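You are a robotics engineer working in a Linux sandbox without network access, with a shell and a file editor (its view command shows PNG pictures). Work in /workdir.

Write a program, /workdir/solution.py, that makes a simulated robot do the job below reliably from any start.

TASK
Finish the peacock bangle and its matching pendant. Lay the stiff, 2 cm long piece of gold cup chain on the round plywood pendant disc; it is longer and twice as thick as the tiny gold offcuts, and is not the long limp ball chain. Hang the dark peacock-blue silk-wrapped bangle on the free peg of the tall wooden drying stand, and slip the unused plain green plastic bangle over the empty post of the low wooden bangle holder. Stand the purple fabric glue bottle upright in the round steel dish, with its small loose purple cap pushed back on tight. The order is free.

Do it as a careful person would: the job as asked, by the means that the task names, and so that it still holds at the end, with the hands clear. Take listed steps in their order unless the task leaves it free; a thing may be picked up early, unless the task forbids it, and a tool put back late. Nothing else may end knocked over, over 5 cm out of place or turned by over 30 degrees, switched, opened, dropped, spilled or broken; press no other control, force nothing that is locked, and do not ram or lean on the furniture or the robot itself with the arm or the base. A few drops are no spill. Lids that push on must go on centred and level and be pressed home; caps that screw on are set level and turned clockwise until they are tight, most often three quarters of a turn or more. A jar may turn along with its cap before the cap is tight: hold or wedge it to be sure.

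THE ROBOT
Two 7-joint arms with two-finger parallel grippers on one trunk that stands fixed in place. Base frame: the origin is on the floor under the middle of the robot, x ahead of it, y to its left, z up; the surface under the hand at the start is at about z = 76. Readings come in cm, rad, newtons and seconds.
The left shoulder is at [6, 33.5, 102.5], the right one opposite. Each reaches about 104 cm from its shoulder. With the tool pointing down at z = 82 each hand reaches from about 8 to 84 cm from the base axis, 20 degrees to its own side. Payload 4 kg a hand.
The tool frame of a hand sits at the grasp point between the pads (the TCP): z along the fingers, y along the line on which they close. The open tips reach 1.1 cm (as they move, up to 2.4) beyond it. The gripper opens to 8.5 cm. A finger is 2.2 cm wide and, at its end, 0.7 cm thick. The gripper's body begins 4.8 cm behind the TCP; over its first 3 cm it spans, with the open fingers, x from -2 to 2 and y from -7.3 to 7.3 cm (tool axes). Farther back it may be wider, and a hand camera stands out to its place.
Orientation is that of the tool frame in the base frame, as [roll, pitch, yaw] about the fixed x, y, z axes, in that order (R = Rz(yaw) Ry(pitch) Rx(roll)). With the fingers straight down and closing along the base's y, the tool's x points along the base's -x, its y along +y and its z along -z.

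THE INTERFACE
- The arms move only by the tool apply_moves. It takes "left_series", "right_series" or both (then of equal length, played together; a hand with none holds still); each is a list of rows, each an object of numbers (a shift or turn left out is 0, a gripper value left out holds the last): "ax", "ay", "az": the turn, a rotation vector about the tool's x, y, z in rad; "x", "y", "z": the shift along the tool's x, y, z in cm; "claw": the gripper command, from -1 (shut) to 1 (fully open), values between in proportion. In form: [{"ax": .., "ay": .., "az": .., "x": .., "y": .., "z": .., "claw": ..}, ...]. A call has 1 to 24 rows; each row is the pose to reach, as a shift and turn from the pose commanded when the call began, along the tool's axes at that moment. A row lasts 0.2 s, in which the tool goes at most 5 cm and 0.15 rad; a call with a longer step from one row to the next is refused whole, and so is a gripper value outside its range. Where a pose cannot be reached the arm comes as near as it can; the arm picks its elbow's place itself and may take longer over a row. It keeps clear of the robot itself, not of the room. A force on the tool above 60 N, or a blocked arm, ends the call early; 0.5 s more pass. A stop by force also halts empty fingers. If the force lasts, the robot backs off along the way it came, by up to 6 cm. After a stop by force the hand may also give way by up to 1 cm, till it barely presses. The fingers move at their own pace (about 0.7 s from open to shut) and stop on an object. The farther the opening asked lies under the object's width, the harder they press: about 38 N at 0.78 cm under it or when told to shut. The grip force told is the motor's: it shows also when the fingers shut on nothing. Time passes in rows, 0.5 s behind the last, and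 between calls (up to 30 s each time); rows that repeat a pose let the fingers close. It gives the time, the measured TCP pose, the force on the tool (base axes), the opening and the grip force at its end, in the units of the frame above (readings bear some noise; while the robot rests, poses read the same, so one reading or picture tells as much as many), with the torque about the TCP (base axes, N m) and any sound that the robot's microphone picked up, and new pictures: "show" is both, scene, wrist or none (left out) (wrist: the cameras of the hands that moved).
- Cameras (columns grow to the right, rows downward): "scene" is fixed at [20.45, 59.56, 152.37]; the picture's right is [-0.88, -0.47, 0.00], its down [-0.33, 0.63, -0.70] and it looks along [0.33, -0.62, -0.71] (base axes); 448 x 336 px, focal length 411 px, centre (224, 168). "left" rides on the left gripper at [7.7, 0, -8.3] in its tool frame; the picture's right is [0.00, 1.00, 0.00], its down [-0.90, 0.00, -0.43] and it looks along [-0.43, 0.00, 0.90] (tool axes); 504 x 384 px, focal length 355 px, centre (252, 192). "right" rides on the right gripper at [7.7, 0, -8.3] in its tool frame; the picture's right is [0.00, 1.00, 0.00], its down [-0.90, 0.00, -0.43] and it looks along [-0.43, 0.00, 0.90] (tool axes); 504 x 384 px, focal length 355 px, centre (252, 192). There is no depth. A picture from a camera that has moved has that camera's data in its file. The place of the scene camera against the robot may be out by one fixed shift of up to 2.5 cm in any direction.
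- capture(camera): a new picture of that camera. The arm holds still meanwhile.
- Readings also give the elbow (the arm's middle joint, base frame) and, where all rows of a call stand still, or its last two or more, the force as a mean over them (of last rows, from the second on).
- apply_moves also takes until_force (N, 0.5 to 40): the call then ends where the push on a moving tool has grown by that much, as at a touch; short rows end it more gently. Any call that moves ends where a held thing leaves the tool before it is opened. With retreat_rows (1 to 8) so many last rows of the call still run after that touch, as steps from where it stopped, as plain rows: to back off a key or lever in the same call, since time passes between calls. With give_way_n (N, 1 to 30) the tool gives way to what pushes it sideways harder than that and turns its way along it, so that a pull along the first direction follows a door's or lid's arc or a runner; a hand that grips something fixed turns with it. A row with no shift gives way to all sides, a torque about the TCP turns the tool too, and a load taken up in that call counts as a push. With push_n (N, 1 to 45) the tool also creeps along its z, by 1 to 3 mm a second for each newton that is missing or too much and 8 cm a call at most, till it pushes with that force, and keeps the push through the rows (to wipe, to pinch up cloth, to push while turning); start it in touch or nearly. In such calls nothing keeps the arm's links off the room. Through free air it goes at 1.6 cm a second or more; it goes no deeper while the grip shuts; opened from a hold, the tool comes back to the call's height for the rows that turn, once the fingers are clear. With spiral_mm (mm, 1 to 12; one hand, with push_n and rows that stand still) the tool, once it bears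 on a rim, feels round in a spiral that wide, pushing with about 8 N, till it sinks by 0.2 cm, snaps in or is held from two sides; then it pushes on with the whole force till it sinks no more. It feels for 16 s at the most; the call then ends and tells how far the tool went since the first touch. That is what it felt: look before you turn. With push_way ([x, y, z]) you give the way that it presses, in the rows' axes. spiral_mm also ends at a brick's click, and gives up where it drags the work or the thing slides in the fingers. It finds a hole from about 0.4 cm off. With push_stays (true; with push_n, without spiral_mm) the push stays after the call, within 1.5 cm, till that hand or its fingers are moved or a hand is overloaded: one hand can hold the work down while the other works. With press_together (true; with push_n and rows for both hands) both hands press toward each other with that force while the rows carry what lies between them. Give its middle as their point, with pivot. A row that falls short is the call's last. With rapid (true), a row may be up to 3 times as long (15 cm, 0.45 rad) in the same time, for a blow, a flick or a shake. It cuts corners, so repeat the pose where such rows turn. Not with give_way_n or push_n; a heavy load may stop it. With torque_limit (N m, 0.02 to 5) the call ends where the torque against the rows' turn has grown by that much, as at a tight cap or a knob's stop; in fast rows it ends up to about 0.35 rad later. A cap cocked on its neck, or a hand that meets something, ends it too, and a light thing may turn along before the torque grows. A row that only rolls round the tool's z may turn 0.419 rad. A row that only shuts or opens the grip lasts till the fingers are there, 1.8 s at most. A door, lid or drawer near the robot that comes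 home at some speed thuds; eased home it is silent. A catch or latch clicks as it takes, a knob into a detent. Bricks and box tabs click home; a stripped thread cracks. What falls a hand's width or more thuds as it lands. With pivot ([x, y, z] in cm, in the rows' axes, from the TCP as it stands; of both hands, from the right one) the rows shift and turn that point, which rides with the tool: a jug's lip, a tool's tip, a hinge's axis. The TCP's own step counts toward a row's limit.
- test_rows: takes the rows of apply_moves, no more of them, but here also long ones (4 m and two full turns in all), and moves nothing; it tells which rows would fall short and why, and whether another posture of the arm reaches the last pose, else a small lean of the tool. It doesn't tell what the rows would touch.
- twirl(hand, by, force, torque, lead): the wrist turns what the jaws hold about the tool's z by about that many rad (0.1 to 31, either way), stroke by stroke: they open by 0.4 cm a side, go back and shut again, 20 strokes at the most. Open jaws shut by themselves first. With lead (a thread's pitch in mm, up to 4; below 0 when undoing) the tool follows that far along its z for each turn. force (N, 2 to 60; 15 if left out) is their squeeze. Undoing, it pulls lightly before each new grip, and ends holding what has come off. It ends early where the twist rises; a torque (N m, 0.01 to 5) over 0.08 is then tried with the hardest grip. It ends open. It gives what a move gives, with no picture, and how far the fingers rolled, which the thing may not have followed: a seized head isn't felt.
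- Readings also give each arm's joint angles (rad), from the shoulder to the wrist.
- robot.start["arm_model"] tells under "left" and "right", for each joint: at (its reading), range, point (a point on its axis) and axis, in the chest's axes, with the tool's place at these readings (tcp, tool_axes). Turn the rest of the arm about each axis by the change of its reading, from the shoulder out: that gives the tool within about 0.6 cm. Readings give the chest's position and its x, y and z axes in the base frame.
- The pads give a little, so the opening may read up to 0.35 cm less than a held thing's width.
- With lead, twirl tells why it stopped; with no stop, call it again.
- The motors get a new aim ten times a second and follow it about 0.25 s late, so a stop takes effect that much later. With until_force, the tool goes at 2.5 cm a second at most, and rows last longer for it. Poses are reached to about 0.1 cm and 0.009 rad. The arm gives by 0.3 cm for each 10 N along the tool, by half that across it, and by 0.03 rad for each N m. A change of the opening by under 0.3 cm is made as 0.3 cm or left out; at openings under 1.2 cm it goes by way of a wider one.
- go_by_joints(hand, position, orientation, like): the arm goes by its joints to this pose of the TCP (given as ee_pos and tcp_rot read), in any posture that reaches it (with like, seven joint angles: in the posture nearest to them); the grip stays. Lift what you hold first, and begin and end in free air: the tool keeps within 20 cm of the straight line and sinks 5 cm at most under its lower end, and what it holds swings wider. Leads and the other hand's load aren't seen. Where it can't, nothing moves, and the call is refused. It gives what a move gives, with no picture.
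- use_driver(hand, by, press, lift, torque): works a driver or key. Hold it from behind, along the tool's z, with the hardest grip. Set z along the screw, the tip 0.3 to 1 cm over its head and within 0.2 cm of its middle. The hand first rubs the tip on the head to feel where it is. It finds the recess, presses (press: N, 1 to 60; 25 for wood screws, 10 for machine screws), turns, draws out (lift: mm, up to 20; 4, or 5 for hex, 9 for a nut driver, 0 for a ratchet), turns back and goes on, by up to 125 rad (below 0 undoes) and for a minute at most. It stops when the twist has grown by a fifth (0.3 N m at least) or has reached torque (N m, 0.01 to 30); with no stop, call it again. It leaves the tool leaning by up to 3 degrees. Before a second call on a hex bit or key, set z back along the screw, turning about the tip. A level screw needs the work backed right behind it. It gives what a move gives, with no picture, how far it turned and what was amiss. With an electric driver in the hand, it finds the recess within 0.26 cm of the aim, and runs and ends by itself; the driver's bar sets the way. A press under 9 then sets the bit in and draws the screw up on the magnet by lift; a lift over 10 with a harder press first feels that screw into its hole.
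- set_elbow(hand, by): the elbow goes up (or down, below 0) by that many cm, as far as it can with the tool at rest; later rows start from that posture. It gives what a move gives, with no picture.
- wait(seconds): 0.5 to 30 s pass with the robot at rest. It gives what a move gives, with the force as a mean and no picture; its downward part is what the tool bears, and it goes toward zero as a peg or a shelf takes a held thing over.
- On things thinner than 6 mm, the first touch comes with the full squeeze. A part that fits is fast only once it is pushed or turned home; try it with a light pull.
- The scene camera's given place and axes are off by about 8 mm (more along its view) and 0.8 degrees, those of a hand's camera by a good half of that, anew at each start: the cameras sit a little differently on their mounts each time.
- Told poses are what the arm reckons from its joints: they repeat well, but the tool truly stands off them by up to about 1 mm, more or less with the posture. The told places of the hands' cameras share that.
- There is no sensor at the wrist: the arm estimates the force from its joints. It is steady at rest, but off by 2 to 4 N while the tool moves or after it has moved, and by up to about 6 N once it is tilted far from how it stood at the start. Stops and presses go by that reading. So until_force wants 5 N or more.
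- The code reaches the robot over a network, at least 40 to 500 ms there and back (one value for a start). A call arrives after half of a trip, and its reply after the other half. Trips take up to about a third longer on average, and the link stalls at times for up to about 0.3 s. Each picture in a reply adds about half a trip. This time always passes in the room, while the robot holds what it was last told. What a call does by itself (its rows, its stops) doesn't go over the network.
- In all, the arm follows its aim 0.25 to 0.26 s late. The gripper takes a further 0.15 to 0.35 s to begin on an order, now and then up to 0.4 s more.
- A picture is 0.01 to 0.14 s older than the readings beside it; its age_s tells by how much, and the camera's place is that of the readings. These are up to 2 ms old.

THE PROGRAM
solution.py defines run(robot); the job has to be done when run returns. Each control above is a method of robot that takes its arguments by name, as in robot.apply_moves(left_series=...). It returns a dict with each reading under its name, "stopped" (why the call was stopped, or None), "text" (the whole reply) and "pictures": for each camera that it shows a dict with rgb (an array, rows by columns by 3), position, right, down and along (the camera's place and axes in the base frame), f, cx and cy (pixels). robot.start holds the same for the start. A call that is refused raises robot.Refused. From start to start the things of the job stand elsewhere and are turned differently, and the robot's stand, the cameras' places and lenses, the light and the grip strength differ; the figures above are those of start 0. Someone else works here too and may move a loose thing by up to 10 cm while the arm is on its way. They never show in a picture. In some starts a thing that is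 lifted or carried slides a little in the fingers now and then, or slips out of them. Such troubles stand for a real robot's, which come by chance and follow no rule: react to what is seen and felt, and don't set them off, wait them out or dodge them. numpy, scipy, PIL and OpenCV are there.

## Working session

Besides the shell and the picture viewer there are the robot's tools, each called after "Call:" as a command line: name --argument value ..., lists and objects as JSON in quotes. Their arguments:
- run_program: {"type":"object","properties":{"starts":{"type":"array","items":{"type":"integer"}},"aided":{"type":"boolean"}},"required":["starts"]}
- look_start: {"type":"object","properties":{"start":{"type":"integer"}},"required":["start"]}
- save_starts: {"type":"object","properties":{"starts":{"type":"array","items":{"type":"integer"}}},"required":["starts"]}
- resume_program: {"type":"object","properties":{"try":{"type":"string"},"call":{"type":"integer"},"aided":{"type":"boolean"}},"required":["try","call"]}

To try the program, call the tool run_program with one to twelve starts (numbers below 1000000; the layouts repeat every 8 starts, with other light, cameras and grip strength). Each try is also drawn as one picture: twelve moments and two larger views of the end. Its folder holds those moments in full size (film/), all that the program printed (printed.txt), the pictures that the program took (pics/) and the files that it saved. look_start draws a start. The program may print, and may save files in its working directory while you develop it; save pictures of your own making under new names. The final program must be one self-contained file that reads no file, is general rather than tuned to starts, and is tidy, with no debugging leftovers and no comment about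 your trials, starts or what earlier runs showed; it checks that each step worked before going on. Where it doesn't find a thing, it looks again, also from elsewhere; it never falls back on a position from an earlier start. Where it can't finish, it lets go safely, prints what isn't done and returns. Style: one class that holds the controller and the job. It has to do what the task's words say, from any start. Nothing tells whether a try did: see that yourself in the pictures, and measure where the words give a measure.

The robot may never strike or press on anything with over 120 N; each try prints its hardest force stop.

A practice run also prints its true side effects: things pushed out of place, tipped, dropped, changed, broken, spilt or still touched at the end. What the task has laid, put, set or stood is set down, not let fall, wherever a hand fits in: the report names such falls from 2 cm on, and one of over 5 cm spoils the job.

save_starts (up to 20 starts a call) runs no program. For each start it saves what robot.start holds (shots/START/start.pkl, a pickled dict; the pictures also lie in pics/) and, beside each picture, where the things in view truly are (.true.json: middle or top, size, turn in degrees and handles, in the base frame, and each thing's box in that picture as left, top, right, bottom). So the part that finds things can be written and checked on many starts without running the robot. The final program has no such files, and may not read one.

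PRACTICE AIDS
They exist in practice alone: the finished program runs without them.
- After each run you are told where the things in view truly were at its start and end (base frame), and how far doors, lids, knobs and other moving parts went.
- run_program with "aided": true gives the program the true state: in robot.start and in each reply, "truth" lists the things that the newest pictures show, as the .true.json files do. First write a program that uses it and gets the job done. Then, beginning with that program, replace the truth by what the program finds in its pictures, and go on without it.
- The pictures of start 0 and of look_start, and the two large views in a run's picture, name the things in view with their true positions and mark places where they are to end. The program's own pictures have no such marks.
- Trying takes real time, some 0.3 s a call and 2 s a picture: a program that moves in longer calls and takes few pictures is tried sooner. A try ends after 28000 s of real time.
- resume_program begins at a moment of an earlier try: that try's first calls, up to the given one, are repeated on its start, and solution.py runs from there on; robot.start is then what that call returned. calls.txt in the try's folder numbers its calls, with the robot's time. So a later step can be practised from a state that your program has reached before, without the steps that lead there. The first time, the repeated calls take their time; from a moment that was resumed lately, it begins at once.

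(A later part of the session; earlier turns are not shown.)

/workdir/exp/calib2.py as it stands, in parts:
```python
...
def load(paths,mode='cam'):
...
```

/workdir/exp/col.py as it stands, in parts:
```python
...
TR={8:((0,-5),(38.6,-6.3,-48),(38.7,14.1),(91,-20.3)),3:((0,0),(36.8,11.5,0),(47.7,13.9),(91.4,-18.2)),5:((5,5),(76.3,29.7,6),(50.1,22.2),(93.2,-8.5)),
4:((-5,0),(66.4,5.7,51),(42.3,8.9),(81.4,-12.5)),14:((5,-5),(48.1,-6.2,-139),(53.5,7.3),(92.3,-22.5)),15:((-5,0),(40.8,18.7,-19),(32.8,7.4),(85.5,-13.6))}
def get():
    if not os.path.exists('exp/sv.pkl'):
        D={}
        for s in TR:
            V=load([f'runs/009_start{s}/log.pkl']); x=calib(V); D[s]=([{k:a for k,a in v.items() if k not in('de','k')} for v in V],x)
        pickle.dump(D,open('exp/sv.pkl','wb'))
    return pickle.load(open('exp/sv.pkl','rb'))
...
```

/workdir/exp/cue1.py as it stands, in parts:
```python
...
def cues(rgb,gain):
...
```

View /workdir/view/a.png

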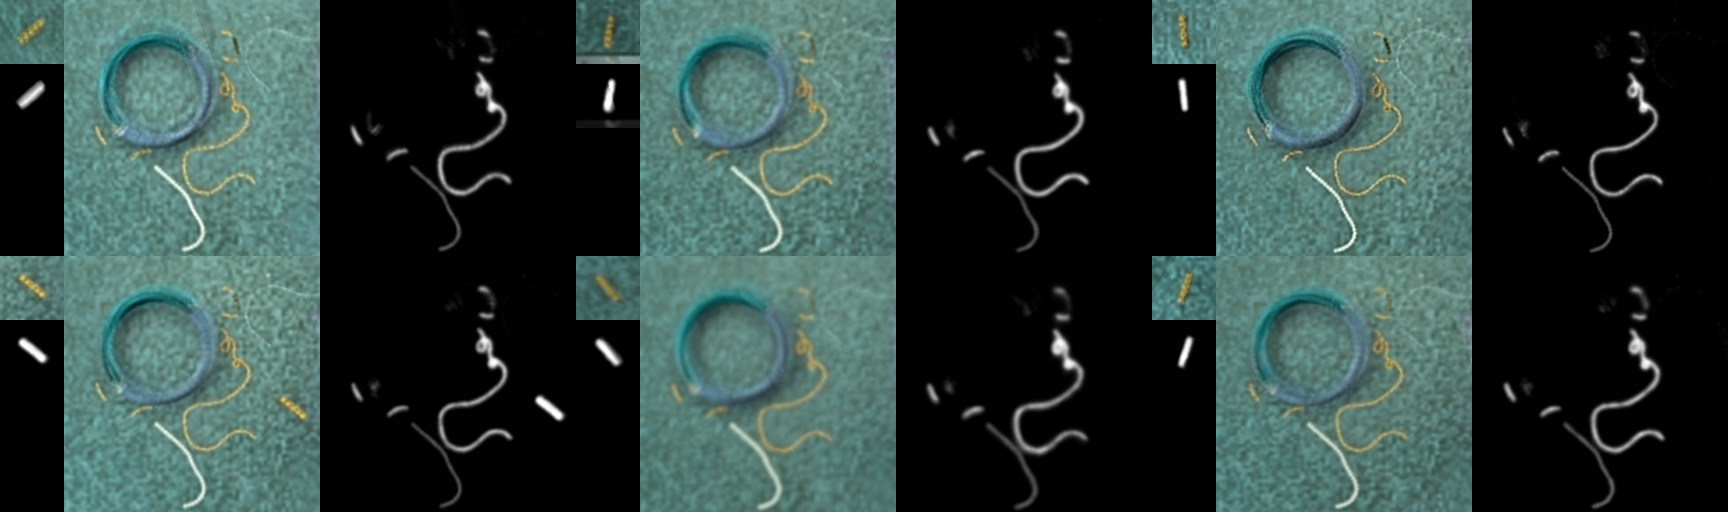

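View /workdir/view/b.png

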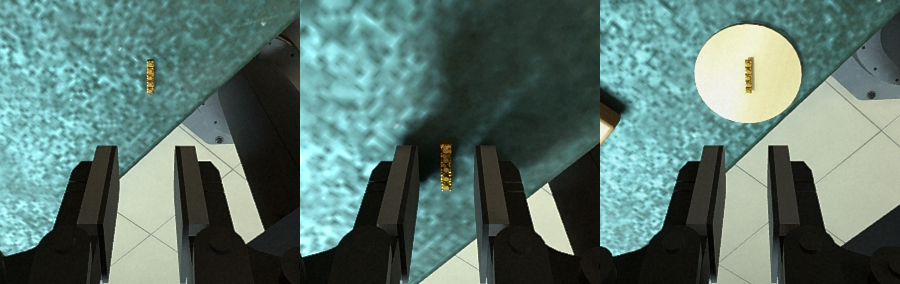

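```bash
cd /workdir; mkdir -p src; cat > src/1_head.py <<'E'
"""Finish the peacock bangle and its pendant with a two-armed robot.

The hand cameras survey the table and are calibrated on its grain. Each thing is a set of convex
parts whose outline is fitted to colour cues in several pictures. Grips and placings are chosen
by the room that they leave to hand and arm. Every pick and every placing is checked by eye just
before and just after it, and a step that did not work is planned anew from what is seen.

Lengths are in cm. A pose is a 4 x 4 matrix in the base frame.
"""
import itertools
from types import SimpleNamespace as Record

import cv2
import numpy as np
from scipy.optimize import least_squares, minimize
from scipy.spatial import ConvexHull
from scipy.spatial.transform import Rotation

HANDS = ('left', 'right')
OTHER = {'left': 'right', 'right': 'left'}
SIDE = {'left': 1, 'right': -1}
AHEAD, LEFT, UP = np.eye(3)
DEGREE = np.pi / 180


# ---------------------------------------------------------------------------------- geometry

def frame(axes=np.eye(3), place=(0, 0, 0)):
    pose = np.eye(4)
    pose[:3, :3], pose[:3, 3] = axes, place
    return pose


def turn(vector):
    return cv2.Rodrigues(np.array(vector, float))[0]


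def turn_vector(axes):
    return Rotation.from_matrix(axes).as_rotvec()


def swing(source, target):
    """The rotation vector that takes one unit vector to another by the shortest way."""
    normal = np.cross(source, target)
    sine = np.linalg.norm(normal)
    return normal * np.arctan2(sine, source @ target) / max(sine, 1e-9)


def wrapped(angle):
    return (angle + np.pi) % (2 * np.pi) - np.pi


def carried(pose, points):
    return np.asarray(points) @ pose[:3, :3].T + pose[:3, 3]


def shifted(pose, by):
    return frame(pose[:3, :3], pose[:3, 3] + by)


def apart(first, second):
    """The distance and the angle between two poses."""
    return (np.linalg.norm(first[:3, 3] - second[:3, 3]),
            np.linalg.norm(turn_vector(first[:3, :3].T @ second[:3, :3])))


def leaning(heading, tilt, flipped=False):
    """Tool axes with the fingers leaning from straight down towards a heading.

    The camera is on the upper side of the hand, or on the lower side when flipped.
    """
    down = np.diag([-1, 1, -1] if flipped else [1, -1, -1])
    return turn(UP * heading) @ turn(-LEFT * tilt) @ down


def from_segment(points, start, end):
    """The distances of points from a line segment."""
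    line = end - start
    share = np.clip((points - start) @ line / (line @ line), 0, 1)
    return np.linalg.norm(points - start - share[:, None] * line, axis=1)


def ramp(values, low, high):
    return np.clip((values - low) / (high - low), 0, 1)


def paint(canvas, pixels, value):
    """Fill the convex hull of some pixel positions."""
    hull = cv2.convexHull(np.round(np.clip(pixels, -5e3, 5e3) * 16).astype(np.int32))
    cv2.fillConvexPoly(canvas, hull, value, cv2.LINE_8, 4)


# ------------------------------------------------------------------------------------ shapes

def block(x, y, z):
    return np.array(list(itertools.product(x, y, z)), float)


def revolved(sections, angles=np.arange(20) * np.pi / 10):
    """Corners of (radius, height) sections turned about z."""
    return np.array([[r * np.cos(a), r * np.sin(a), z] for r, z in sections for a in angles])


def hollow(sections, count=20):
    """A ring with this cross-section, as convex pieces."""
    return [revolved(sections, np.array([i, i + 1]) * 2 * np.pi / count) for i in range(count)]


def hoop(radius, wall, width):
    return hollow(list(itertools.product((radius - wall, radius), (-width / 2, width / 2))))


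def rod(radius, start, end):
    start, end = np.array(start, float), np.array(end, float)
    length = np.linalg.norm(end - start)
    pose = frame(turn(swing(UP, (end - start) / length)), start)
    return carried(pose, revolved([(radius, 0), (radius, length)]))


def skin(parts, spacing=0.4):
    """Points that cover the surfaces of convex parts."""
    points = []
    for corners in parts:
        for a, b, c in corners[ConvexHull(corners).simplices]:
            steps = int(max(map(np.linalg.norm, (a - b, b - c, c - a))) / spacing) + 1
            i, j = np.tril_indices(steps + 1)
            points.append(a + np.outer(i / steps, b - a) + np.outer(j / steps, c - b))
    points = np.concatenate(points)
    return points[np.unique(np.round(points / spacing), axis=0, return_index=True)[1]]


def thing(title, parts, rests, level, round_when_upright=True, solid=None):
    """Describe a thing.

    parts: (colour cue, corners) of its convex parts; the first cue is its main colour.
    rests: (axes, height of its origin) for each way in which it may lie on the table.
    level: the height in its own frame at which its main colour is looked for.
    solid: its parts as an obstacle, if they differ from those that are seen.
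    """
    corners = np.concatenate([part for _, part in parts])
    low, high = corners.min(axis=0), corners.max(axis=0)
    return Record(title=title, parts=parts, rests=rests, level=level, corners=corners,
                  middle=(low + high) / 2, size=np.linalg.norm(high - low),
                  round_when_upright=round_when_upright,
                  points=skin(solid or [part for _, part in parts]))


UPRIGHT, LYING, MIRRORED = np.eye(3), turn(LEFT * np.pi / 2), np.diag([1, -1, 1])
PEG_TIP, PEG_RADIUS = np.array([-5.5, -5.5, 16.2]), 0.5      # the free peg runs along +x
POST_FOOT, POST_HEIGHT = np.array([-4.6, 0, 1.4]), 7.7       # the empty post
DISH_FLOOR, DISC_TOP, CAP_SEAT, NOZZLE_TIP = 0.7, 0.3, 12.1, 14.6
BANGLE_BORE = 3.1

THINGS = {
    'bottle': thing(
        'glue bottle',
        [('purple', revolved([(1.9, 0), (1.9, 9.9)])),
         ('white', revolved([(1.9, 9.9), (1.7, 10.4), (1.15, 10.8)])),
         ('white', revolved([(1.15, 10.8), (1.15, CAP_SEAT)])),
         ('white', revolved([(0.48, CAP_SEAT), (0.13, NOZZLE_TIP)]))],
        [(LYING, 1.9), (UPRIGHT, 0), (turn(LEFT * 65 * DEGREE), 2.4)], 5),
    'cap': thing(
        'glue cap', [('purple', revolved([(0.7, 0), (0.45, 3)]))],
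        [(UPRIGHT, 0), (turn(LEFT * 95 * DEGREE), 0.7)], 1.5),
    'green': thing(
        'green bangle', [('green', part) for part in hoop(3.4, 0.35, 1.2)],
        [(UPRIGHT, 0.6), (UPRIGHT, 2.0)], 0),
    'peacock': thing(
        'peacock bangle', [('peacock', part) for part in hoop(3.5, 0.4, 1.3)],
        [(UPRIGHT, 0.65), (UPRIGHT, 2.05)], 0),
    'stand': thing(
        'drying stand',
        [('wood', block((-6, 6), (-10, 10), (0, 1.4))),
         ('wood', block((3.5, 5.5), (-1.25, 1.25), (1.4, 15))),
         ('wood', block((3.5, 5.5), (-7.5, 7.5), (15, 17.5))),
         ('wood', rod(PEG_RADIUS, PEG_TIP, PEG_TIP + 9 * AHEAD)),
         ('wood', rod(PEG_RADIUS, (-5.5, 5.5, 16.2), (3.5, 5.5, 16.2))),
         ('thing', rod(3.6, (-3.4, 5.5, 13.7), (2.6, 5.5, 13.7)))],
        [(UPRIGHT, 0), (MIRRORED, 0)], 1.4, round_when_upright=False),
    'holder': thing(
        'bangle holder',
        [('wood', block((-9.5, 9.5), (-5, 5), (0, 1.4))),
         ('wood', rod(0.9, POST_FOOT, POST_FOOT + POST_HEIGHT * UP)),
         ('wood', rod(0.9, (4.6, 0, 7.5), (4.6, 0, 9.1))),
         ('thing', rod(3.4, (4.6, 0, 1.4), (4.6, 0, 7.5)))],
        [(UPRIGHT, 0)], 1.4, round_when_upright=False),
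    'dish': thing(
        'steel dish', [('thing', revolved([(3.2, 1), (4.75, 3.1)]))], [(UPRIGHT, 0)], 3.1,
        solid=hollow([(2.6, DISH_FLOOR), (3.4, 0), (4.6, 3.1), (4.75, 3.1)])),
    'disc': thing(
        'pendant disc', [('wood', revolved([(3, 0), (3, DISC_TOP)]))], [(UPRIGHT, 0)], DISC_TOP),
    'chain': thing(
        'cup chain', [('gold', block((-1, 1), (-0.19, 0.19), (0, 0.35)))],
        [(UPRIGHT, 0), (UPRIGHT, 1.4)], 0.2, round_when_upright=False),
}


# -------------------------------------------------------------------------------------- hand

CAMERA_PLACE = np.array([7.7, 0, -8.3])                      # in the tool frame
PAD_HALF_WIDTH, FULL_OPENING, LINK_RADIUS = 1.1, 8.5, 4.8


def tip_reach(opening):
    """How far the finger tips stand beyond the tool's centre; their links swing on an arc."""
    return np.sqrt(5.75 ** 2 - (opening / 2 - 0.55) ** 2) - 3.3


def hand_boxes(opening):
    """The hand as rounded boxes in the tool frame, with the room that each should keep."""
    tip, half = tip_reach(opening), opening / 2
    finger = [((-1.1, 1.1), (half, half + 0.65), (tip - 3.75, tip), 0, 0.5),
              ((-0.8, 0.8), (half + 0.65, half + 1.25), (tip - 4.5, tip - 0.5), 0, 0.5),
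              ((-1.5, 1.5), (half, half + 3), (tip - 6.2, tip - 3.75), 0, 1.2),
              ((-2, 2), (1, 5.6 + 0.2 * opening), (-9.8, tip - 6), 0, 1.5)]
    body = [((-2, 2), (-2.5, 2.5), (-10, -4.8), 0, 1.5),
            ((-5.4, -3), (-2, 2), (-12, -8.2), 0, 2),
            ((4, 10), (-1.3, 1.3), (-11.7, -8.3), 0, 2),
            ((3.5, 8), (-4.6, 4.6), (-16.4, -14.2), 0, 2.5),
            ((0, 0), (0, 0), (-25, -11), 3.9, 2.5),
            ((0, 0), (0, 0), (-31, -28), 5.5, 3)]
    mirror = [(x, (-y[1], -y[0]), z, radius, room) for x, y, z, radius, room in finger]
    boxes = sorted(finger + mirror + body, key=lambda box: box[4])
    limits = np.array([box[:3] for box in boxes], float)
    return Record(middle=limits.mean(axis=2), half=np.ptp(limits, axis=2) / 2,
                  radius=np.array([box[3] for box in boxes]),
                  room=np.array([box[4] for box in boxes]))


def hand_parts(opening, margin):
    """The corners of the hand's boxes, grown by a margin."""
    boxes = hand_boxes(opening)
    halves = boxes.half + boxes.radius[:, None] + margin
    return boxes.middle[:, None] + halves[:, None] * block((-1, 1), (-1, 1), (-1, 1))


# ------------------------------------------------------------------------------------ colour

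TABLE_COLOUR = np.array([0.66, 1, 0.92])


def white_balance(pictures):
    """Channel gains that bring the green table top to its reference colour."""
    pixels = np.concatenate([cv2.blur(rgb, (5, 5))[::6, ::6].reshape(-1, 3) for rgb in pictures])
    pixels = pixels + 1.0
    red, green = pixels[:, 0], pixels[:, 1]
    table = pixels[(green > 1.12 * red) & (green > 40) & (green < 130)]
    return TABLE_COLOUR / np.median(table / table[:, 1:2], axis=0) if len(table) else np.ones(3)


def colour_cues(rgb, gains):
    """For each colour, how much every pixel looks like it (0 to 1); 'thing' is all but table."""
    gains = gains.astype(np.float32)
    image = cv2.GaussianBlur(rgb.astype(np.float32), (0, 0), 0.7) * gains
    logs = np.log(image + 6)
    red, blue = logs[..., 0] - logs[..., 1], logs[..., 2] - logs[..., 1]
    around = cv2.medianBlur(rgb, 31) * gains + 6
    yellower = image[..., 0] - 1.1 * image[..., 2] * around[..., 0] / around[..., 2]
    purple = ramp(blue, 0.2, 0.45) * ramp(red, -0.1, 0.05) * ramp(blue - red, -0.1, 0.1)
    teal = ramp(red, -0.55, -0.75) * ramp(blue, -0.2, -0.1)
    slate = ramp(blue, 0.02, 0.09) * ramp(red, -0.05, -0.15)
    bright, warm = image.min(axis=2), ramp(red, -0.28, -0.16)
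    return {
        'purple': cv2.morphologyEx(purple, cv2.MORPH_CLOSE, np.ones((7, 7))),
        'green': ramp(red, -0.5, -0.75) * ramp(blue, -0.18, -0.32),
        'peacock': np.maximum(teal, slate) * ramp(blue, 0.4, 0.3),
        'gold': ramp(yellower / (cv2.GaussianBlur(image[..., 1], (0, 0), 6) + 20), 0.05, 0.5),
        'white': warm * ramp(bright, 70, 120) * ramp(abs(blue + 0.03), 0.27, 0.17),
        'wood': warm * np.maximum(ramp(blue, -0.08, -0.18), ramp(bright, 170, 200)),
        'thing': np.maximum.reduce([warm, ramp(blue, 0.08, 0.2), ramp(blue, -0.25, -0.35),
                                    ramp(red, -0.65, -0.85)]),
    }

E
cat > src/3_vision.py <<'E'
    # -------------------------------------------------------------------------------- pictures

    def as_view(self, hand, picture):
        """A picture with its camera's pose and the robot's own shape at that moment."""
        axes = np.column_stack([picture[key] for key in ('right', 'down', 'along')])
        lens = np.array([[picture['f'], 0, picture['cx'] - 0.5],
                         [0, picture['f'], picture['cy'] - 0.5], [0, 0, 1]])
        return Record(hand=hand, rgb=picture['rgb'], lens=lens, cues=None, hidden=None,
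                      told=frame(axes, picture['position']),
                      robot_parts=[part for h in HANDS for part in self.arm_parts(h, 0.15)])

    def capture(self, hand):
        return self.as_view(hand, self.call('capture', camera=hand)['pictures'][hand])

    def camera(self, view):
        return view.told @ self.mounts[view.hand]

    def projector(self, view):
        """The 3 x 4 matrix from the base frame to a picture's homogeneous pixels."""
        return view.lens @ np.linalg.inv(self.camera(view))[:3]

    def cover(self, view, parts):
        """The pixels that some convex parts cover."""
        canvas, projector = np.zeros(view.rgb.shape[:2], np.uint8), self.projector(view)
        for corners in parts:
            seen = carried(projector, corners)
            if seen[:, 2].min() > 1:
                paint(canvas, seen[:, :2] / seen[:, 2:], 1)
        return canvas > 0

    def cue(self, view, colour):
        if view.cues is None:
            view.cues = colour_cues(view.rgb, self.gains[view.hand])
        return view.cues[colour]

    def hidden(self, view, names=()):
        """The pixels that the robot or the named things cover."""
        if view.hidden is None:
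            view.hidden = self.cover(view, view.robot_parts)
        parts = [carried(self.where(name), corners)
                 for name in names for _, corners in THINGS[name].parts]
        return view.hidden | self.cover(view, parts)

    def calibrate(self, views):
        """Find how the hand cameras sit, and the table's height, from its grain in many views."""
        for hand in HANDS:
            self.gains[hand] = white_balance([view.rgb for view in views if view.hand == hand])
        sift, matcher = cv2.SIFT_create(1500, contrastThreshold=0.01), cv2.BFMatcher()
        features = []
        for view in views:
            table = cv2.blur(self.cue(view, 'thing'), (9, 9)) < 0.2
            grey = cv2.cvtColor(view.rgb, cv2.COLOR_RGB2GRAY)
            keys, codes = sift.detectAndCompute(grey, table.astype(np.uint8))
            if len(keys) >= 10:
                pixels = np.array([[key.pt[0] - 0.25, key.pt[1] - 0.25, 1] for key in keys])
                features.append((view, pixels @ np.linalg.inv(view.lens).T, codes))

        def adopt(errors):
            for hand, error in zip(HANDS, errors[:12].reshape(2, 6)):
                self.mounts[hand] = frame(turn(error[3:]), error[:3])
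            self.table = TABLE_HEIGHT + errors[12]

        def on_table(view, rays):
            camera = self.camera(view)
            rays = rays @ camera[:3, :3].T
            return camera[:2, 3] + rays[:, :2] * (self.table - camera[2, 3]) / rays[:, 2:]

        pairs = []
        for (one, rays, codes), (two, other_rays, other_codes) in \
                itertools.combinations(features, 2):
            matches = np.array([(best.queryIdx, best.trainIdx) for best, second
                                in matcher.knnMatch(codes, other_codes, k=2)
                                if best.distance < 0.8 * second.distance], int).reshape(-1, 2)
            a, b = rays[matches[:, 0]], other_rays[matches[:, 1]]
            spots, other_spots = on_table(one, a), on_table(two, b)
            near = np.flatnonzero(np.linalg.norm(spots - other_spots, axis=1) < 4)
            if len(near) >= 10:
                agree = cv2.estimateAffine2D(spots[near], other_spots[near],
                                             ransacReprojThreshold=0.2)[1]
                kept = self.random.permutation(near[agree.ravel() > 0])[:40]
                if len(kept) >= 10:
                    pairs.append((one, a[kept], two, b[kept]))

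        def residuals(errors):
            adopt(errors)
            expected = np.array(([0.5] * 3 + [0.01] * 3) * 2 + [0.5])
            return np.concatenate([(on_table(one, a) - on_table(two, b)).ravel()
                                   for one, a, two, b in pairs] + [0.1 * errors / expected])

        adopt(least_squares(residuals, np.zeros(13), loss='soft_l1', f_scale=0.1).x)

    def from_above(self, view, image, height, cell):
        """A picture laid out on a level plane over the work area; rows run along y."""
        (x0, x1), (y0, y1) = WORK_AREA
        plane = np.array([[cell, 0, x0], [0, cell, y0], [0, 0, height], [0, 0, 1]])
        size = int((x1 - x0) / cell), int((y1 - y0) / cell)
        return cv2.warpPerspective(image.astype(np.float32), self.projector(view) @ plane, size,
                                   flags=cv2.INTER_LINEAR | cv2.WARP_INVERSE_MAP)

    def fused(self, views, layers, height, cell):
        """The mean of (values, validity) layers on a level plane, and how many views see it."""
        total = sum(self.from_above(view, np.dstack([values * valid, valid]), height, cell)
                    for view, (values, valid) in zip(views, layers))
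        return total[..., 0] / np.maximum(total[..., 1], 0.5), total[..., 1]

    def map_clutter(self, views):
        """Carve away all space through which the table is seen; what stays is in the way."""
        cell, corner = 0.5, np.array(WORK_AREA)[:, 0]
        layers = [(self.cue(view, 'thing') > 0.5,
                   cv2.dilate(self.hidden(view, self.places).astype(np.uint8), np.ones((7, 7))) < 1)
                  for view in views]
        standing, points = None, []
        for height in self.table + np.arange(0.4, 20, 0.8):
            share, count = self.fused(views, layers, height, cell)
            solid = (share > 0.8) & (count > 0.9)
            if standing is None:
                standing = solid & (count > 1.9)
                bare = ((share < 0.3) & (count > 0.9)).sum(axis=0) * cell > 20
                self.table_edge = corner[0] + bare.argmax() * cell
                standing[:, :bare.argmax() + 2] = False
            inner = cv2.erode((standing & solid).astype(np.uint8), np.ones((3, 3))) > 0
            if points:
                points[-1] = points[-1][1:][0][points[-1][0] | ~inner[points[-1][2]]]
            standing &= solid
        self.clutter = points

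E
echo
```

```text
(no output)
```

```bash
cd /workdir; python3 - <<'E'
s=open('src/3_vision.py').read()
i=s.index('    def map_clutter')
s=s[:i]+'''    def map_clutter(self, views):
        """Carve away all space through which the table is seen; what stays is in the way."""
        cell, heights = 0.5, self.table + np.arange(0.5, 20, 0.8)
        layers = [(self.cue(view, 'thing') > 0.5,
                   ~binary_dilation(self.hidden(view, self.known_parts()), iterations=4))
                  for view in views]
        share, count = np.stack([self.fused(views, layers, z, cell) for z in heights], axis=-1)
        solid = np.logical_and.accumulate((share > 0.8) & (count > 1.9), axis=2)
        bare = ((share[..., 0] < 0.3) & (count[..., 0] > 0.9)).sum(axis=0) * cell > 20
        solid[:, :bare.argmax() + 3] = False                 # the floor before the table's edge
        y, x, z = np.nonzero(solid & ~binary_erosion(solid))
        self.clutter = np.column_stack([WORK_AREA[0][0] + x * cell, WORK_AREA[1][0] + y * cell,
                                        heights[z]])

    # -------------------------------------------------------------------------- fitting outlines

    def patch(self, view, name, pose, margin):
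        """A cut of a view round a thing: its colour cues, and where they can be believed."""
        shape, projector = THINGS[name], self.projector(view)
        seen = carried(projector, carried(pose, shape.corners))
        if seen[:, 2].min() < 2:
            return None
        pixels, per_cm = seen[:, :2] / seen[:, 2:], view.lens[0, 0] / seen[:, 2].mean()
        low, high = pixels.min(axis=0) - margin * per_cm, pixels.max(axis=0) + margin * per_cm
        if (high < 0).any() or (low > view.rgb.shape[1::-1]).any():
            return None
        zoom = 140 / (high - low).max()
        cut = np.array([[zoom, 0, -zoom * low[0]], [0, zoom, -zoom * low[1]], [0, 0, 1]])
        size = tuple(int(length) for length in (high - low) * zoom + 1)
        eye = self.camera(view)[:3, 3]
        others = self.known_parts(but=name)
        layers = []
        for colour in shape.colours:
            own = carried(pose, np.concatenate([p for c, p in shape.parts if c == colour]))
            farthest, lowest = np.linalg.norm(own - eye, axis=1).max(), own[:, 2].min()
            before = [part for part in others if colour in ('wood', 'thing') or (
                part[:, 2].max() > lowest + 0.3
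                and np.linalg.norm(part - eye, axis=1).min() < farthest)]
            cue, valid = self.cue(view, colour), ~self.hidden(view, before)
            if colour in ('purple', 'green'):                # the robot never has these colours
                valid |= (cue > 0.5) & ~self.cover(view, before)
            layers.append(cv2.warpAffine(np.dstack([cue * valid, valid]), cut[:2], size))
        parts = sorted(shape.parts, reverse=True, key=lambda part: np.linalg.norm(
            carried(pose, part[1]) - eye, axis=1).max())
        ends = np.cumsum([len(corners) for _, corners in parts])
        patch = Record(projector=cut @ projector, per_cm=per_cm * zoom, detail=per_cm,
                       hits=np.array(layers)[..., 0], valid=np.array(layers)[..., 1],
                       corners=np.concatenate([corners for _, corners in parts]),
                       parts=[(shape.colours.index(colour) + 1, slice(end - len(corners), end))
                              for (colour, corners), end in zip(parts, ends)])
        labels = self.outline(patch, pose)
        patch.visible = self.inside(labels, patch.valid) / max((labels > 0).sum(), 1)
        return patch

    @staticmethod
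    def outline(patch, pose):
        """The thing drawn into a patch: 0 outside, else the number of the part's colour."""
        seen = carried(patch.projector @ pose, patch.corners)
        pixels = seen[:, :2] / np.maximum(seen[:, 2:], 1)
        labels = np.zeros(patch.valid.shape[1:], np.uint8)
        for label, corners in patch.parts:
            paint(labels, pixels[corners], label)
        return labels

    @staticmethod
    def inside(labels, layers):
        return sum(float(np.vdot(layer, (labels == i + 1).astype(np.float32)))
                   for i, layer in enumerate(layers))

    def fit(self, name, pose, views, spread, axes=np.eye(3)):
        """Move a thing's outline onto its colours in the best of the views.

        spread gives the errors to expect in three shifts along and three turns about the given
        axes; 0 holds one fixed. The match is the share of the outline that has the thing's
        colours, less the share of its surroundings that has them too.
        """
        spread = np.array(spread, float)
        margin = 0.8 + 1.5 * spread[:3].max() + 0.3 * spread[3:].max() * THINGS[name].size
        patches = [patch for patch in (self.patch(view, name, pose, margin) for view in views)
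                   if patch and patch.visible > 0.08]
        patches = sorted(patches, key=lambda p: -p.visible ** 2 * p.detail)[:5]
        if not patches:
            return Record(pose=pose, match=0.0, visible=0.0)
        free, middle = np.flatnonzero(spread), carried(pose, THINGS[name].middle)
        area = sum(self.inside(self.outline(p, pose), p.valid) / p.per_cm ** 2 for p in patches)

        def moved(steps):
            change = np.zeros(6)
            change[free] = steps * spread[free]
            rotation = turn(axes @ change[3:])
            return frame(rotation, middle - rotation @ middle + axes @ change[:3]) @ pose

        def misfit(steps, weights):
            trial = moved(steps)
            gain = sum(self.inside(self.outline(patch, trial), layers) / patch.per_cm ** 2
                       for patch, layers in zip(patches, weights))
            return 0.005 * steps @ steps - gain / area

        steps = np.zeros(len(free))
        for blur, stride in ((0.5 * spread[:3].max(), 0.7), (0.02, 0.2)) if len(free) else ():
            weights = [[cv2.GaussianBlur(layer, (0, 0), blur * patch.per_cm)
                        for layer in 2 * patch.hits - patch.valid] for patch in patches]
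            simplex = np.vstack([steps, steps + stride * np.eye(len(free))])
            steps = minimize(misfit, steps, (weights,), 'Nelder-Mead', options=dict(
                initial_simplex=simplex, xatol=0.03, fatol=1, maxfev=50 * len(free))).x
        pose, sums = moved(steps), np.zeros(5)
        for patch in patches:
            labels = self.outline(patch, pose)
            gap = cv2.distanceTransform((labels == 0).astype(np.uint8), cv2.DIST_L2, 3)
            rim = (gap > 0.15 * patch.per_cm) & (gap < 0.7 * patch.per_cm)
            sums += np.array([self.inside(labels, patch.hits), self.inside(labels, patch.valid),
                              patch.hits[0][rim].sum(), patch.valid[0][rim].sum(),
                              (labels > 0).sum()]) / patch.per_cm ** 2
        hits, valid, rim_hits, rim_valid, whole = sums + [0, 1e-6, 0, 1e-6, 1e-6]
        return Record(pose=pose, match=hits / valid - rim_hits / rim_valid, visible=valid / whole)

    def guesses(self, name, views):
        """Poses in which a thing's shape from above suits its main colour, the best first."""
        shape = THINGS[name]
        cell = min(0.4, shape.size / 16)
        layers = [(self.cue(view, shape.colours[0]), ~self.hidden(view)) for view in views]
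        reach = int((shape.size / 2 + 1.5) / cell)
        found = []
        for rest, lift in shape.rests:
            centre = rest @ shape.middle
            height = self.table + lift + shape.level * rest[2, 2]
            colour = self.fused(views, layers, height, cell)[0]
            turns = 1 if shape.round_when_upright and rest is UPRIGHT else 24
            poses, scores = [], []
            for yaw in np.arange(turns) * 2 * np.pi / turns:
                axes = turn(UP * yaw) @ rest
                pose = frame(axes, -(axes @ shape.middle) * [1, 1, 0])
                stamp = np.zeros((2 * reach + 1, 2 * reach + 1), np.uint8)
                for cue, corners in shape.parts:
                    if cue == shape.colours[0] and corners[:, 2].min() < shape.level:
                        paint(stamp, carried(pose, corners)[:, :2] / cell + reach, 1)
                rim = binary_dilation(stamp, iterations=round(max(0.6 / cell, 3))) & (stamp == 0)
                kernel = (stamp / stamp.sum() - rim / rim.sum()).astype(np.float32)
                scores.append(cv2.filter2D(colour, -1, kernel, borderType=cv2.BORDER_CONSTANT))
                poses.append(pose)
            best = np.max(scores, axis=0)
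            for _ in range(3):
                y, x = np.unravel_index(best.argmax(), best.shape)
                if best[y, x] < 0.15:
                    break
                index = np.argmax([score[y, x] for score in scores])
                place = [WORK_AREA[0][0] + x * cell, WORK_AREA[1][0] + y * cell, self.table + lift]
                for i in {index, (index + turns // 2) % turns}:
                    found.append((best[y, x], shifted(poses[i], place)))
                cv2.circle(best, (int(x), int(y)), int(0.5 * shape.size / cell), 0, -1)
        found.sort(key=lambda guess: -guess[0])
        return [pose for score, pose in found if score > 0.6 * found[0][0]][:8]

    def search(self, name, views):
        """Find a thing anywhere in some views, and note where it is. True if it was found."""
        self.places.pop(name, None)
        views = [view for view in views if view.told[2, 2] < -0.55]
        fits = [self.fit(name, pose, views, RESTING) for pose in self.guesses(name, views)]
        if not fits:
            return False
        best = max(fits, key=lambda fit: fit.match * min(1, 2 * fit.visible))
        if name in DESTINATIONS and name != 'chain' and best.match < 0.75:
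            propped = self.fit(name, best.pose, views, LOOSE)
            if propped.match > best.match + 0.1:
                best = propped
        if best.match > THINGS[name].least_match:
            self.places[name] = best.pose
        return name in self.places

'''
s=s.replace('''    def hidden(self, view, names=()):
        """The pixels that the robot or the named things cover."""
        if view.hidden is None:
            view.hidden = self.cover(view, view.robot_parts)
        parts = [carried(self.where(name), corners)
                 for name in names for _, corners in THINGS[name].parts]
        return view.hidden | self.cover(view, parts)
''','''    def hidden(self, view, parts=()):
        """The pixels that the robot or some more parts cover."""
        if view.hidden is None:
            view.hidden = self.cover(view, view.robot_parts)
        return view.hidden | self.cover(view, parts)
''').replace("            centre = rest @ shape.middle\n","")
open('src/3_vision.py','w').write(s)
s=open('src/1_head.py').read()
s=s.replace("from scipy.optimize","from scipy.ndimage import binary_dilation, binary_erosion\nfrom scipy.optimize")
s=s.replace("""DEGREE = np.pi / 180
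""","""DEGREE = np.pi / 180

TABLE_HEIGHT = 76.0                                          # refined by the calibration
WORK_AREA = ((20, 116), (-62, 62))

# What goes where, in the order of work.
DESTINATIONS = {'bottle': 'dish', 'cap': 'bottle', 'green': 'holder', 'peacock': 'stand',
                'chain': 'disc'}

# Errors that a fit allows for: shifts along x, y, z and turns about them.
RESTING = (0.5, 0.5, 0, 0, 0, 0.15)
LOOSE = (0.8, 0.8, 0.8, 0.25, 0.25, 0.25)
""")
s=s.replace("""                  middle=(low + high) / 2,""","""                  colours=list(dict.fromkeys(colour for colour, _ in parts)), least_match=0.4,
                  middle=(low + high) / 2,""")
open('src/1_head.py','w').write(s)
E
cat > src/2_core.py <<'E'

class Setback(Exception):
    """A step did not work out and has to be planned anew."""


class BangleJob:
    """The controller and the job."""

    def __init__(self, robot):
        self.robot = robot
        self.state = dict(robot.start)
        self.random = np.random.default_rng(0)
        self.table = TABLE_HEIGHT
        self.mounts = {hand: np.eye(4) for hand in HANDS}    # corrections of the told cameras
        self.gains = {hand: np.ones(3) for hand in HANDS}
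        self.arms = {hand: self.measure_arm(robot.start['arm_model'][hand]) for hand in HANDS}
        self.clutter = np.empty((0, 3))                      # points on all that is not the job's
        self.places = {}                                     # poses of the things that lie free
        self.held = None                                     # name, hand and pose in the tool

    # -------------------------------------------------------------------------------- readings

    def call(self, control, **arguments):
        reply = getattr(self.robot, control)(**arguments)
        self.state.update(reply)
        return reply

    def tool(self, hand):
        axes = Rotation.from_euler('xyz', self.state[hand + '_tcp_rot']).as_matrix()
        return frame(axes, self.state[hand + '_ee_pos'])

    def opening(self, hand):
        return float(np.clip(self.state[hand + '_opening'], 0, FULL_OPENING))

    def known(self):
        """The poses of all things whose place is known, the held one included."""
        if not self.held:
            return dict(self.places)
        return {**self.places, self.held.name: self.tool(self.held.hand) @ self.held.grip}

    def known_parts(self, but=None):
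        return [carried(pose, corners) for name, pose in self.known().items() if name != but
                for _, corners in THINGS[name].parts]

    def measure_arm(self, model):
        """The shoulder's place and the lengths of upper arm, forearm and hand."""
        shoulder, elbow, wrist = np.array(model['point'])[[1, 3, 5]]
        return Record(shoulder=shoulder + self.state['chest position'],
                      upper=np.linalg.norm(elbow - shoulder), fore=np.linalg.norm(wrist - elbow),
                      hand=np.linalg.norm(model['tcp'] - wrist))

    def arm_parts(self, hand, margin):
        """An arm as it stands, as short convex parts."""
        tool, arm = self.tool(hand), self.arms[hand]
        parts = list(carried(tool, hand_parts(self.opening(hand), margin)))
        joints = [tool[:3, 3] - arm.hand * tool[:3, 2], self.state[hand + '_elbow'],
                  arm.shoulder, arm.shoulder - 28 * UP]
        for start, end in zip(joints, joints[1:]):
            stations = np.linspace(start, end, 9)
            parts += [rod(LINK_RADIUS + 1 + margin, a, b) for a, b in zip(stations, stations[1:])]
        return parts

E
cat > exp/off.py <<'E'
"""offline harness: build a BangleJob from a logged run"""
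import sys,pickle,time,glob,numpy as np,cv2,types
np.set_printoptions(precision=2,suppress=True,linewidth=170)
import os
src=''.join(open(f).read() for f in sorted(glob.glob('/workdir/src/[0-9]*.py')))
open('/workdir/exp/_sol.py','w').write(src)
sys.path.insert(0,'/workdir/exp')
from _sol import *
import _sol as S
def job_from(path):
    L=pickle.load(open(path,'rb')); j=BangleJob(types.SimpleNamespace(start=L['start']))
    V=[j.as_view(h,L['start']['pictures'][h]) for h in HANDS]
    return j,V+more(j,path)
def more(j,path):
    V=[]
    for d in pickle.load(open(path,'rb'))['log']:
        if d['cam']=='scene' or d['tag']: continue
        j.state.update({k:v for k,v in d.items() if k not in('pic','cam','tag')}); V.append(j.as_view(d['cam'],d['pic'])); V[-1].state=dict(j.state)
    return V
def overlay(j,v,parts,im=None,col=(0,255,255)):
    im=v.rgb[...,::-1].copy() if im is None else im
    m=j.cover(v,parts).astype(np.uint8); cs,_=cv2.findContours(m,cv2.RETR_LIST,cv2.CHAIN_APPROX_NONE); cv2.drawContours(im,cs,-1,col,1); return im
def sheet(ims,cols,out='/workdir/view/a.png',scale=1):
    ims=list(ims)+[np.zeros_like(ims[0])]*(-len(ims)%cols)
    im=np.vstack([np.hstack(ims[i:i+cols]) for i in range(0,len(ims),cols)])
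    cv2.imwrite(out,cv2.resize(im,None,fx=scale,fy=scale,interpolation=cv2.INTER_AREA))
E
cat > exp/t1.py <<'E'
from off import *
from col import TR
for s in map(int,sys.argv[1:]):
    t=time.time(); j,V=job_from(f'runs/009_start{s}/log.pkl'); j.calibrate(V)
    print(s,'table %.2f'%j.table,[j.mounts[h][:3,3] for h in HANDS],'%.1fs'%(time.time()-t))
    (dx,dy),ch,di,dish=TR[s]
    T=dict(bottle=(68.2+dx,.3+dy),cap=(52+dx,1+dy),green=(73.55+dx,-5.4+dy),peacock=(75.1+dx,14.2+dy),stand=(51+dx,-25+dy),holder=(52+dx,31+dy),dish=dish,disc=di,chain=ch[:2])
    for n in THINGS:
        t=time.time(); F=[]; f0=j.fit
        def spy(*a,**k): r=f0(*a,**k); F.append(r); return r
        j.fit=spy; ok=j.search(n,V); j.fit=f0
        P=j.places.get(n,np.eye(4)); c=carried(P,THINGS[n].middle)
        print('  %-8s'%n,'err',c[:2]-T[n],'z%.1f'%c[2],'yaw %4.0f det %d'%(np.degrees(np.arctan2(*(P[1::-1,0] if abs(P[2,2])>.7 else P[1::-1,2]))),round(np.linalg.det(P))),' '.join('%.2f%s'%(f.match,'' if np.linalg.norm(carried(f.pose,THINGS[n].middle)[:2]-T[n])<2 else '*') for f in F),'%.1fs'%(time.time()-t))
    t=time.time(); j.map_clutter(V); print('  clutter',len(j.clutter),'%.1fs'%(time.time()-t))
    pickle.dump((j.places,j.clutter,j.table,j.mounts,j.gains),open(f'exp/w{s}.pkl','wb'))
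E
python3 exp/t1.py 8 3
```

```text
8 table 76.08 [array([ 0.247, -0.419,  0.412]), array([-0.627,  0.388, -0.64 ])] 2.4s
  bottle   err [0.131 0.084] z78.0 yaw -176 det 1 0.59* 0.89 0.23* 0.35* 0.52 0.65* 0.25* 0.6s
  cap      err [0.116 0.07 ] z77.6 yaw    3 det 1 0.78 0.47* 0.48* 0.54* 0.49* 0.49* 0.41 0.44 0.4s
  green    err [ 0.114 -0.009] z76.7 yaw    1 det 1 0.86 0.1s
  peacock  err [0.102 0.064] z76.7 yaw    1 det 1 0.66 0.66 0.3s
  stand    err [-0.074 -0.108] z84.8 yaw   -0 det 1 0.54* 0.53* 0.52* 0.56* 0.88 0.45 0.72 0.60 0.6s
  holder   err [ 0.147 -0.025] z80.6 yaw    0 det 1 0.94 0.83 0.54* 0.52* 0.2s
  dish     err [-0.001 -0.045] z78.1 yaw    0 det 1 0.89 0.50* 0.51* 0.1s
  disc     err [0.095 0.007] z76.2 yaw   -1 det 1 0.95 0.66* 0.29* 0.1s
  chain    err [ 59.82 -38.5 ] z76.3 yaw  118 det 1 0.71* 0.71* 0.70* 0.70* 0.75* 0.75* 0.75* 0.75* 1.6s
  clutter 8225 0.5s
3 table 76.12 [array([-0.013, -0.427, -1.124]), array([-0.353,  0.232,  0.616])] 2.3s
  bottle   err [0.112 0.044] z78.0 yaw -176 det 1 0.60* 0.88 0.28* 0.4s
  cap      err [ 0.078 -0.025] z77.6 yaw    3 det 1 0.86 0.49* 0.52* 0.60* 0.57* 0.58* 0.45 0.51 0.4s
  green    err [0.062 0.009] z76.7 yaw   -2 det 1 0.85 0.1s
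  peacock  err [0.04  0.009] z76.8 yaw    4 det 1 0.67 0.67 0.3s
  stand    err [-0.057 -0.118] z84.9 yaw   -0 det 1 0.55* 0.52* 0.55* 0.52* 0.87 0.47 0.76 0.58 0.6s
  holder   err [ 0.066 -0.173] z80.7 yaw    0 det 1 0.93 0.84 0.58* 0.54* 0.2s
  dish     err [-0.106 -0.056] z78.2 yaw   -0 det 1 0.88 0.54* 0.1s
  disc     err [ 0.077 -0.11 ] z76.3 yaw   -2 det 1 0.96 0.34* 0.1s
  chain    err [ 61.559 -50.092] z76.3 yaw  122 det 1 0.71* 0.71* 0.71* 0.71* 0.74* 0.74* 0.72 0.72 1.3s
  clutter 8078 0.4s
```

```bash
cd /workdir; cat > exp/t2.py <<'E'
from off import *
from col import TR
ims=[]
for s in (8,3):
    j,V=job_from(f'runs/009_start{s}/log.pkl'); j.places,j.clutter,j.table,j.mounts,j.gains=pickle.load(open(f'exp/w{s}.pkl','rb'))
    layers=[(j.cue(v,'gold'),~j.hidden(v)) for v in V]
    g,n=j.fused(V,layers,76.2,0.125)
    rgb=np.dstack([j.fused(V,[(v.rgb[...,c]/255,~j.hidden(v)) for v in V],76.2,0.125)[0] for c in (2,1,0)])
    a=(rgb*255).astype(np.uint8); b=np.dstack([g*255,g*255,np.maximum(g*255,(n<1.9)*60)]).astype(np.uint8)
    if s==3:
        H=np.zeros(g.shape,np.uint8)
        for p in j.clutter[np.argsort(j.clutter[:,2])]: 
            x,y=int((p[0]-20)*8),int((p[1]+62)*8); H[max(y-2,0):y+2,max(x-2,0):x+2]=40+(p[2]-76)*10
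        ims=[a,b,cv2.applyColorMap(H,cv2.COLORMAP_TURBO)]
sheet([cv2.rotate(i,cv2.ROTATE_90_COUNTERCLOCKWISE)[:,::-1] for i in ims],2,scale=0.85)
E
python3 exp/t2.py
```

```text
(no output)
```

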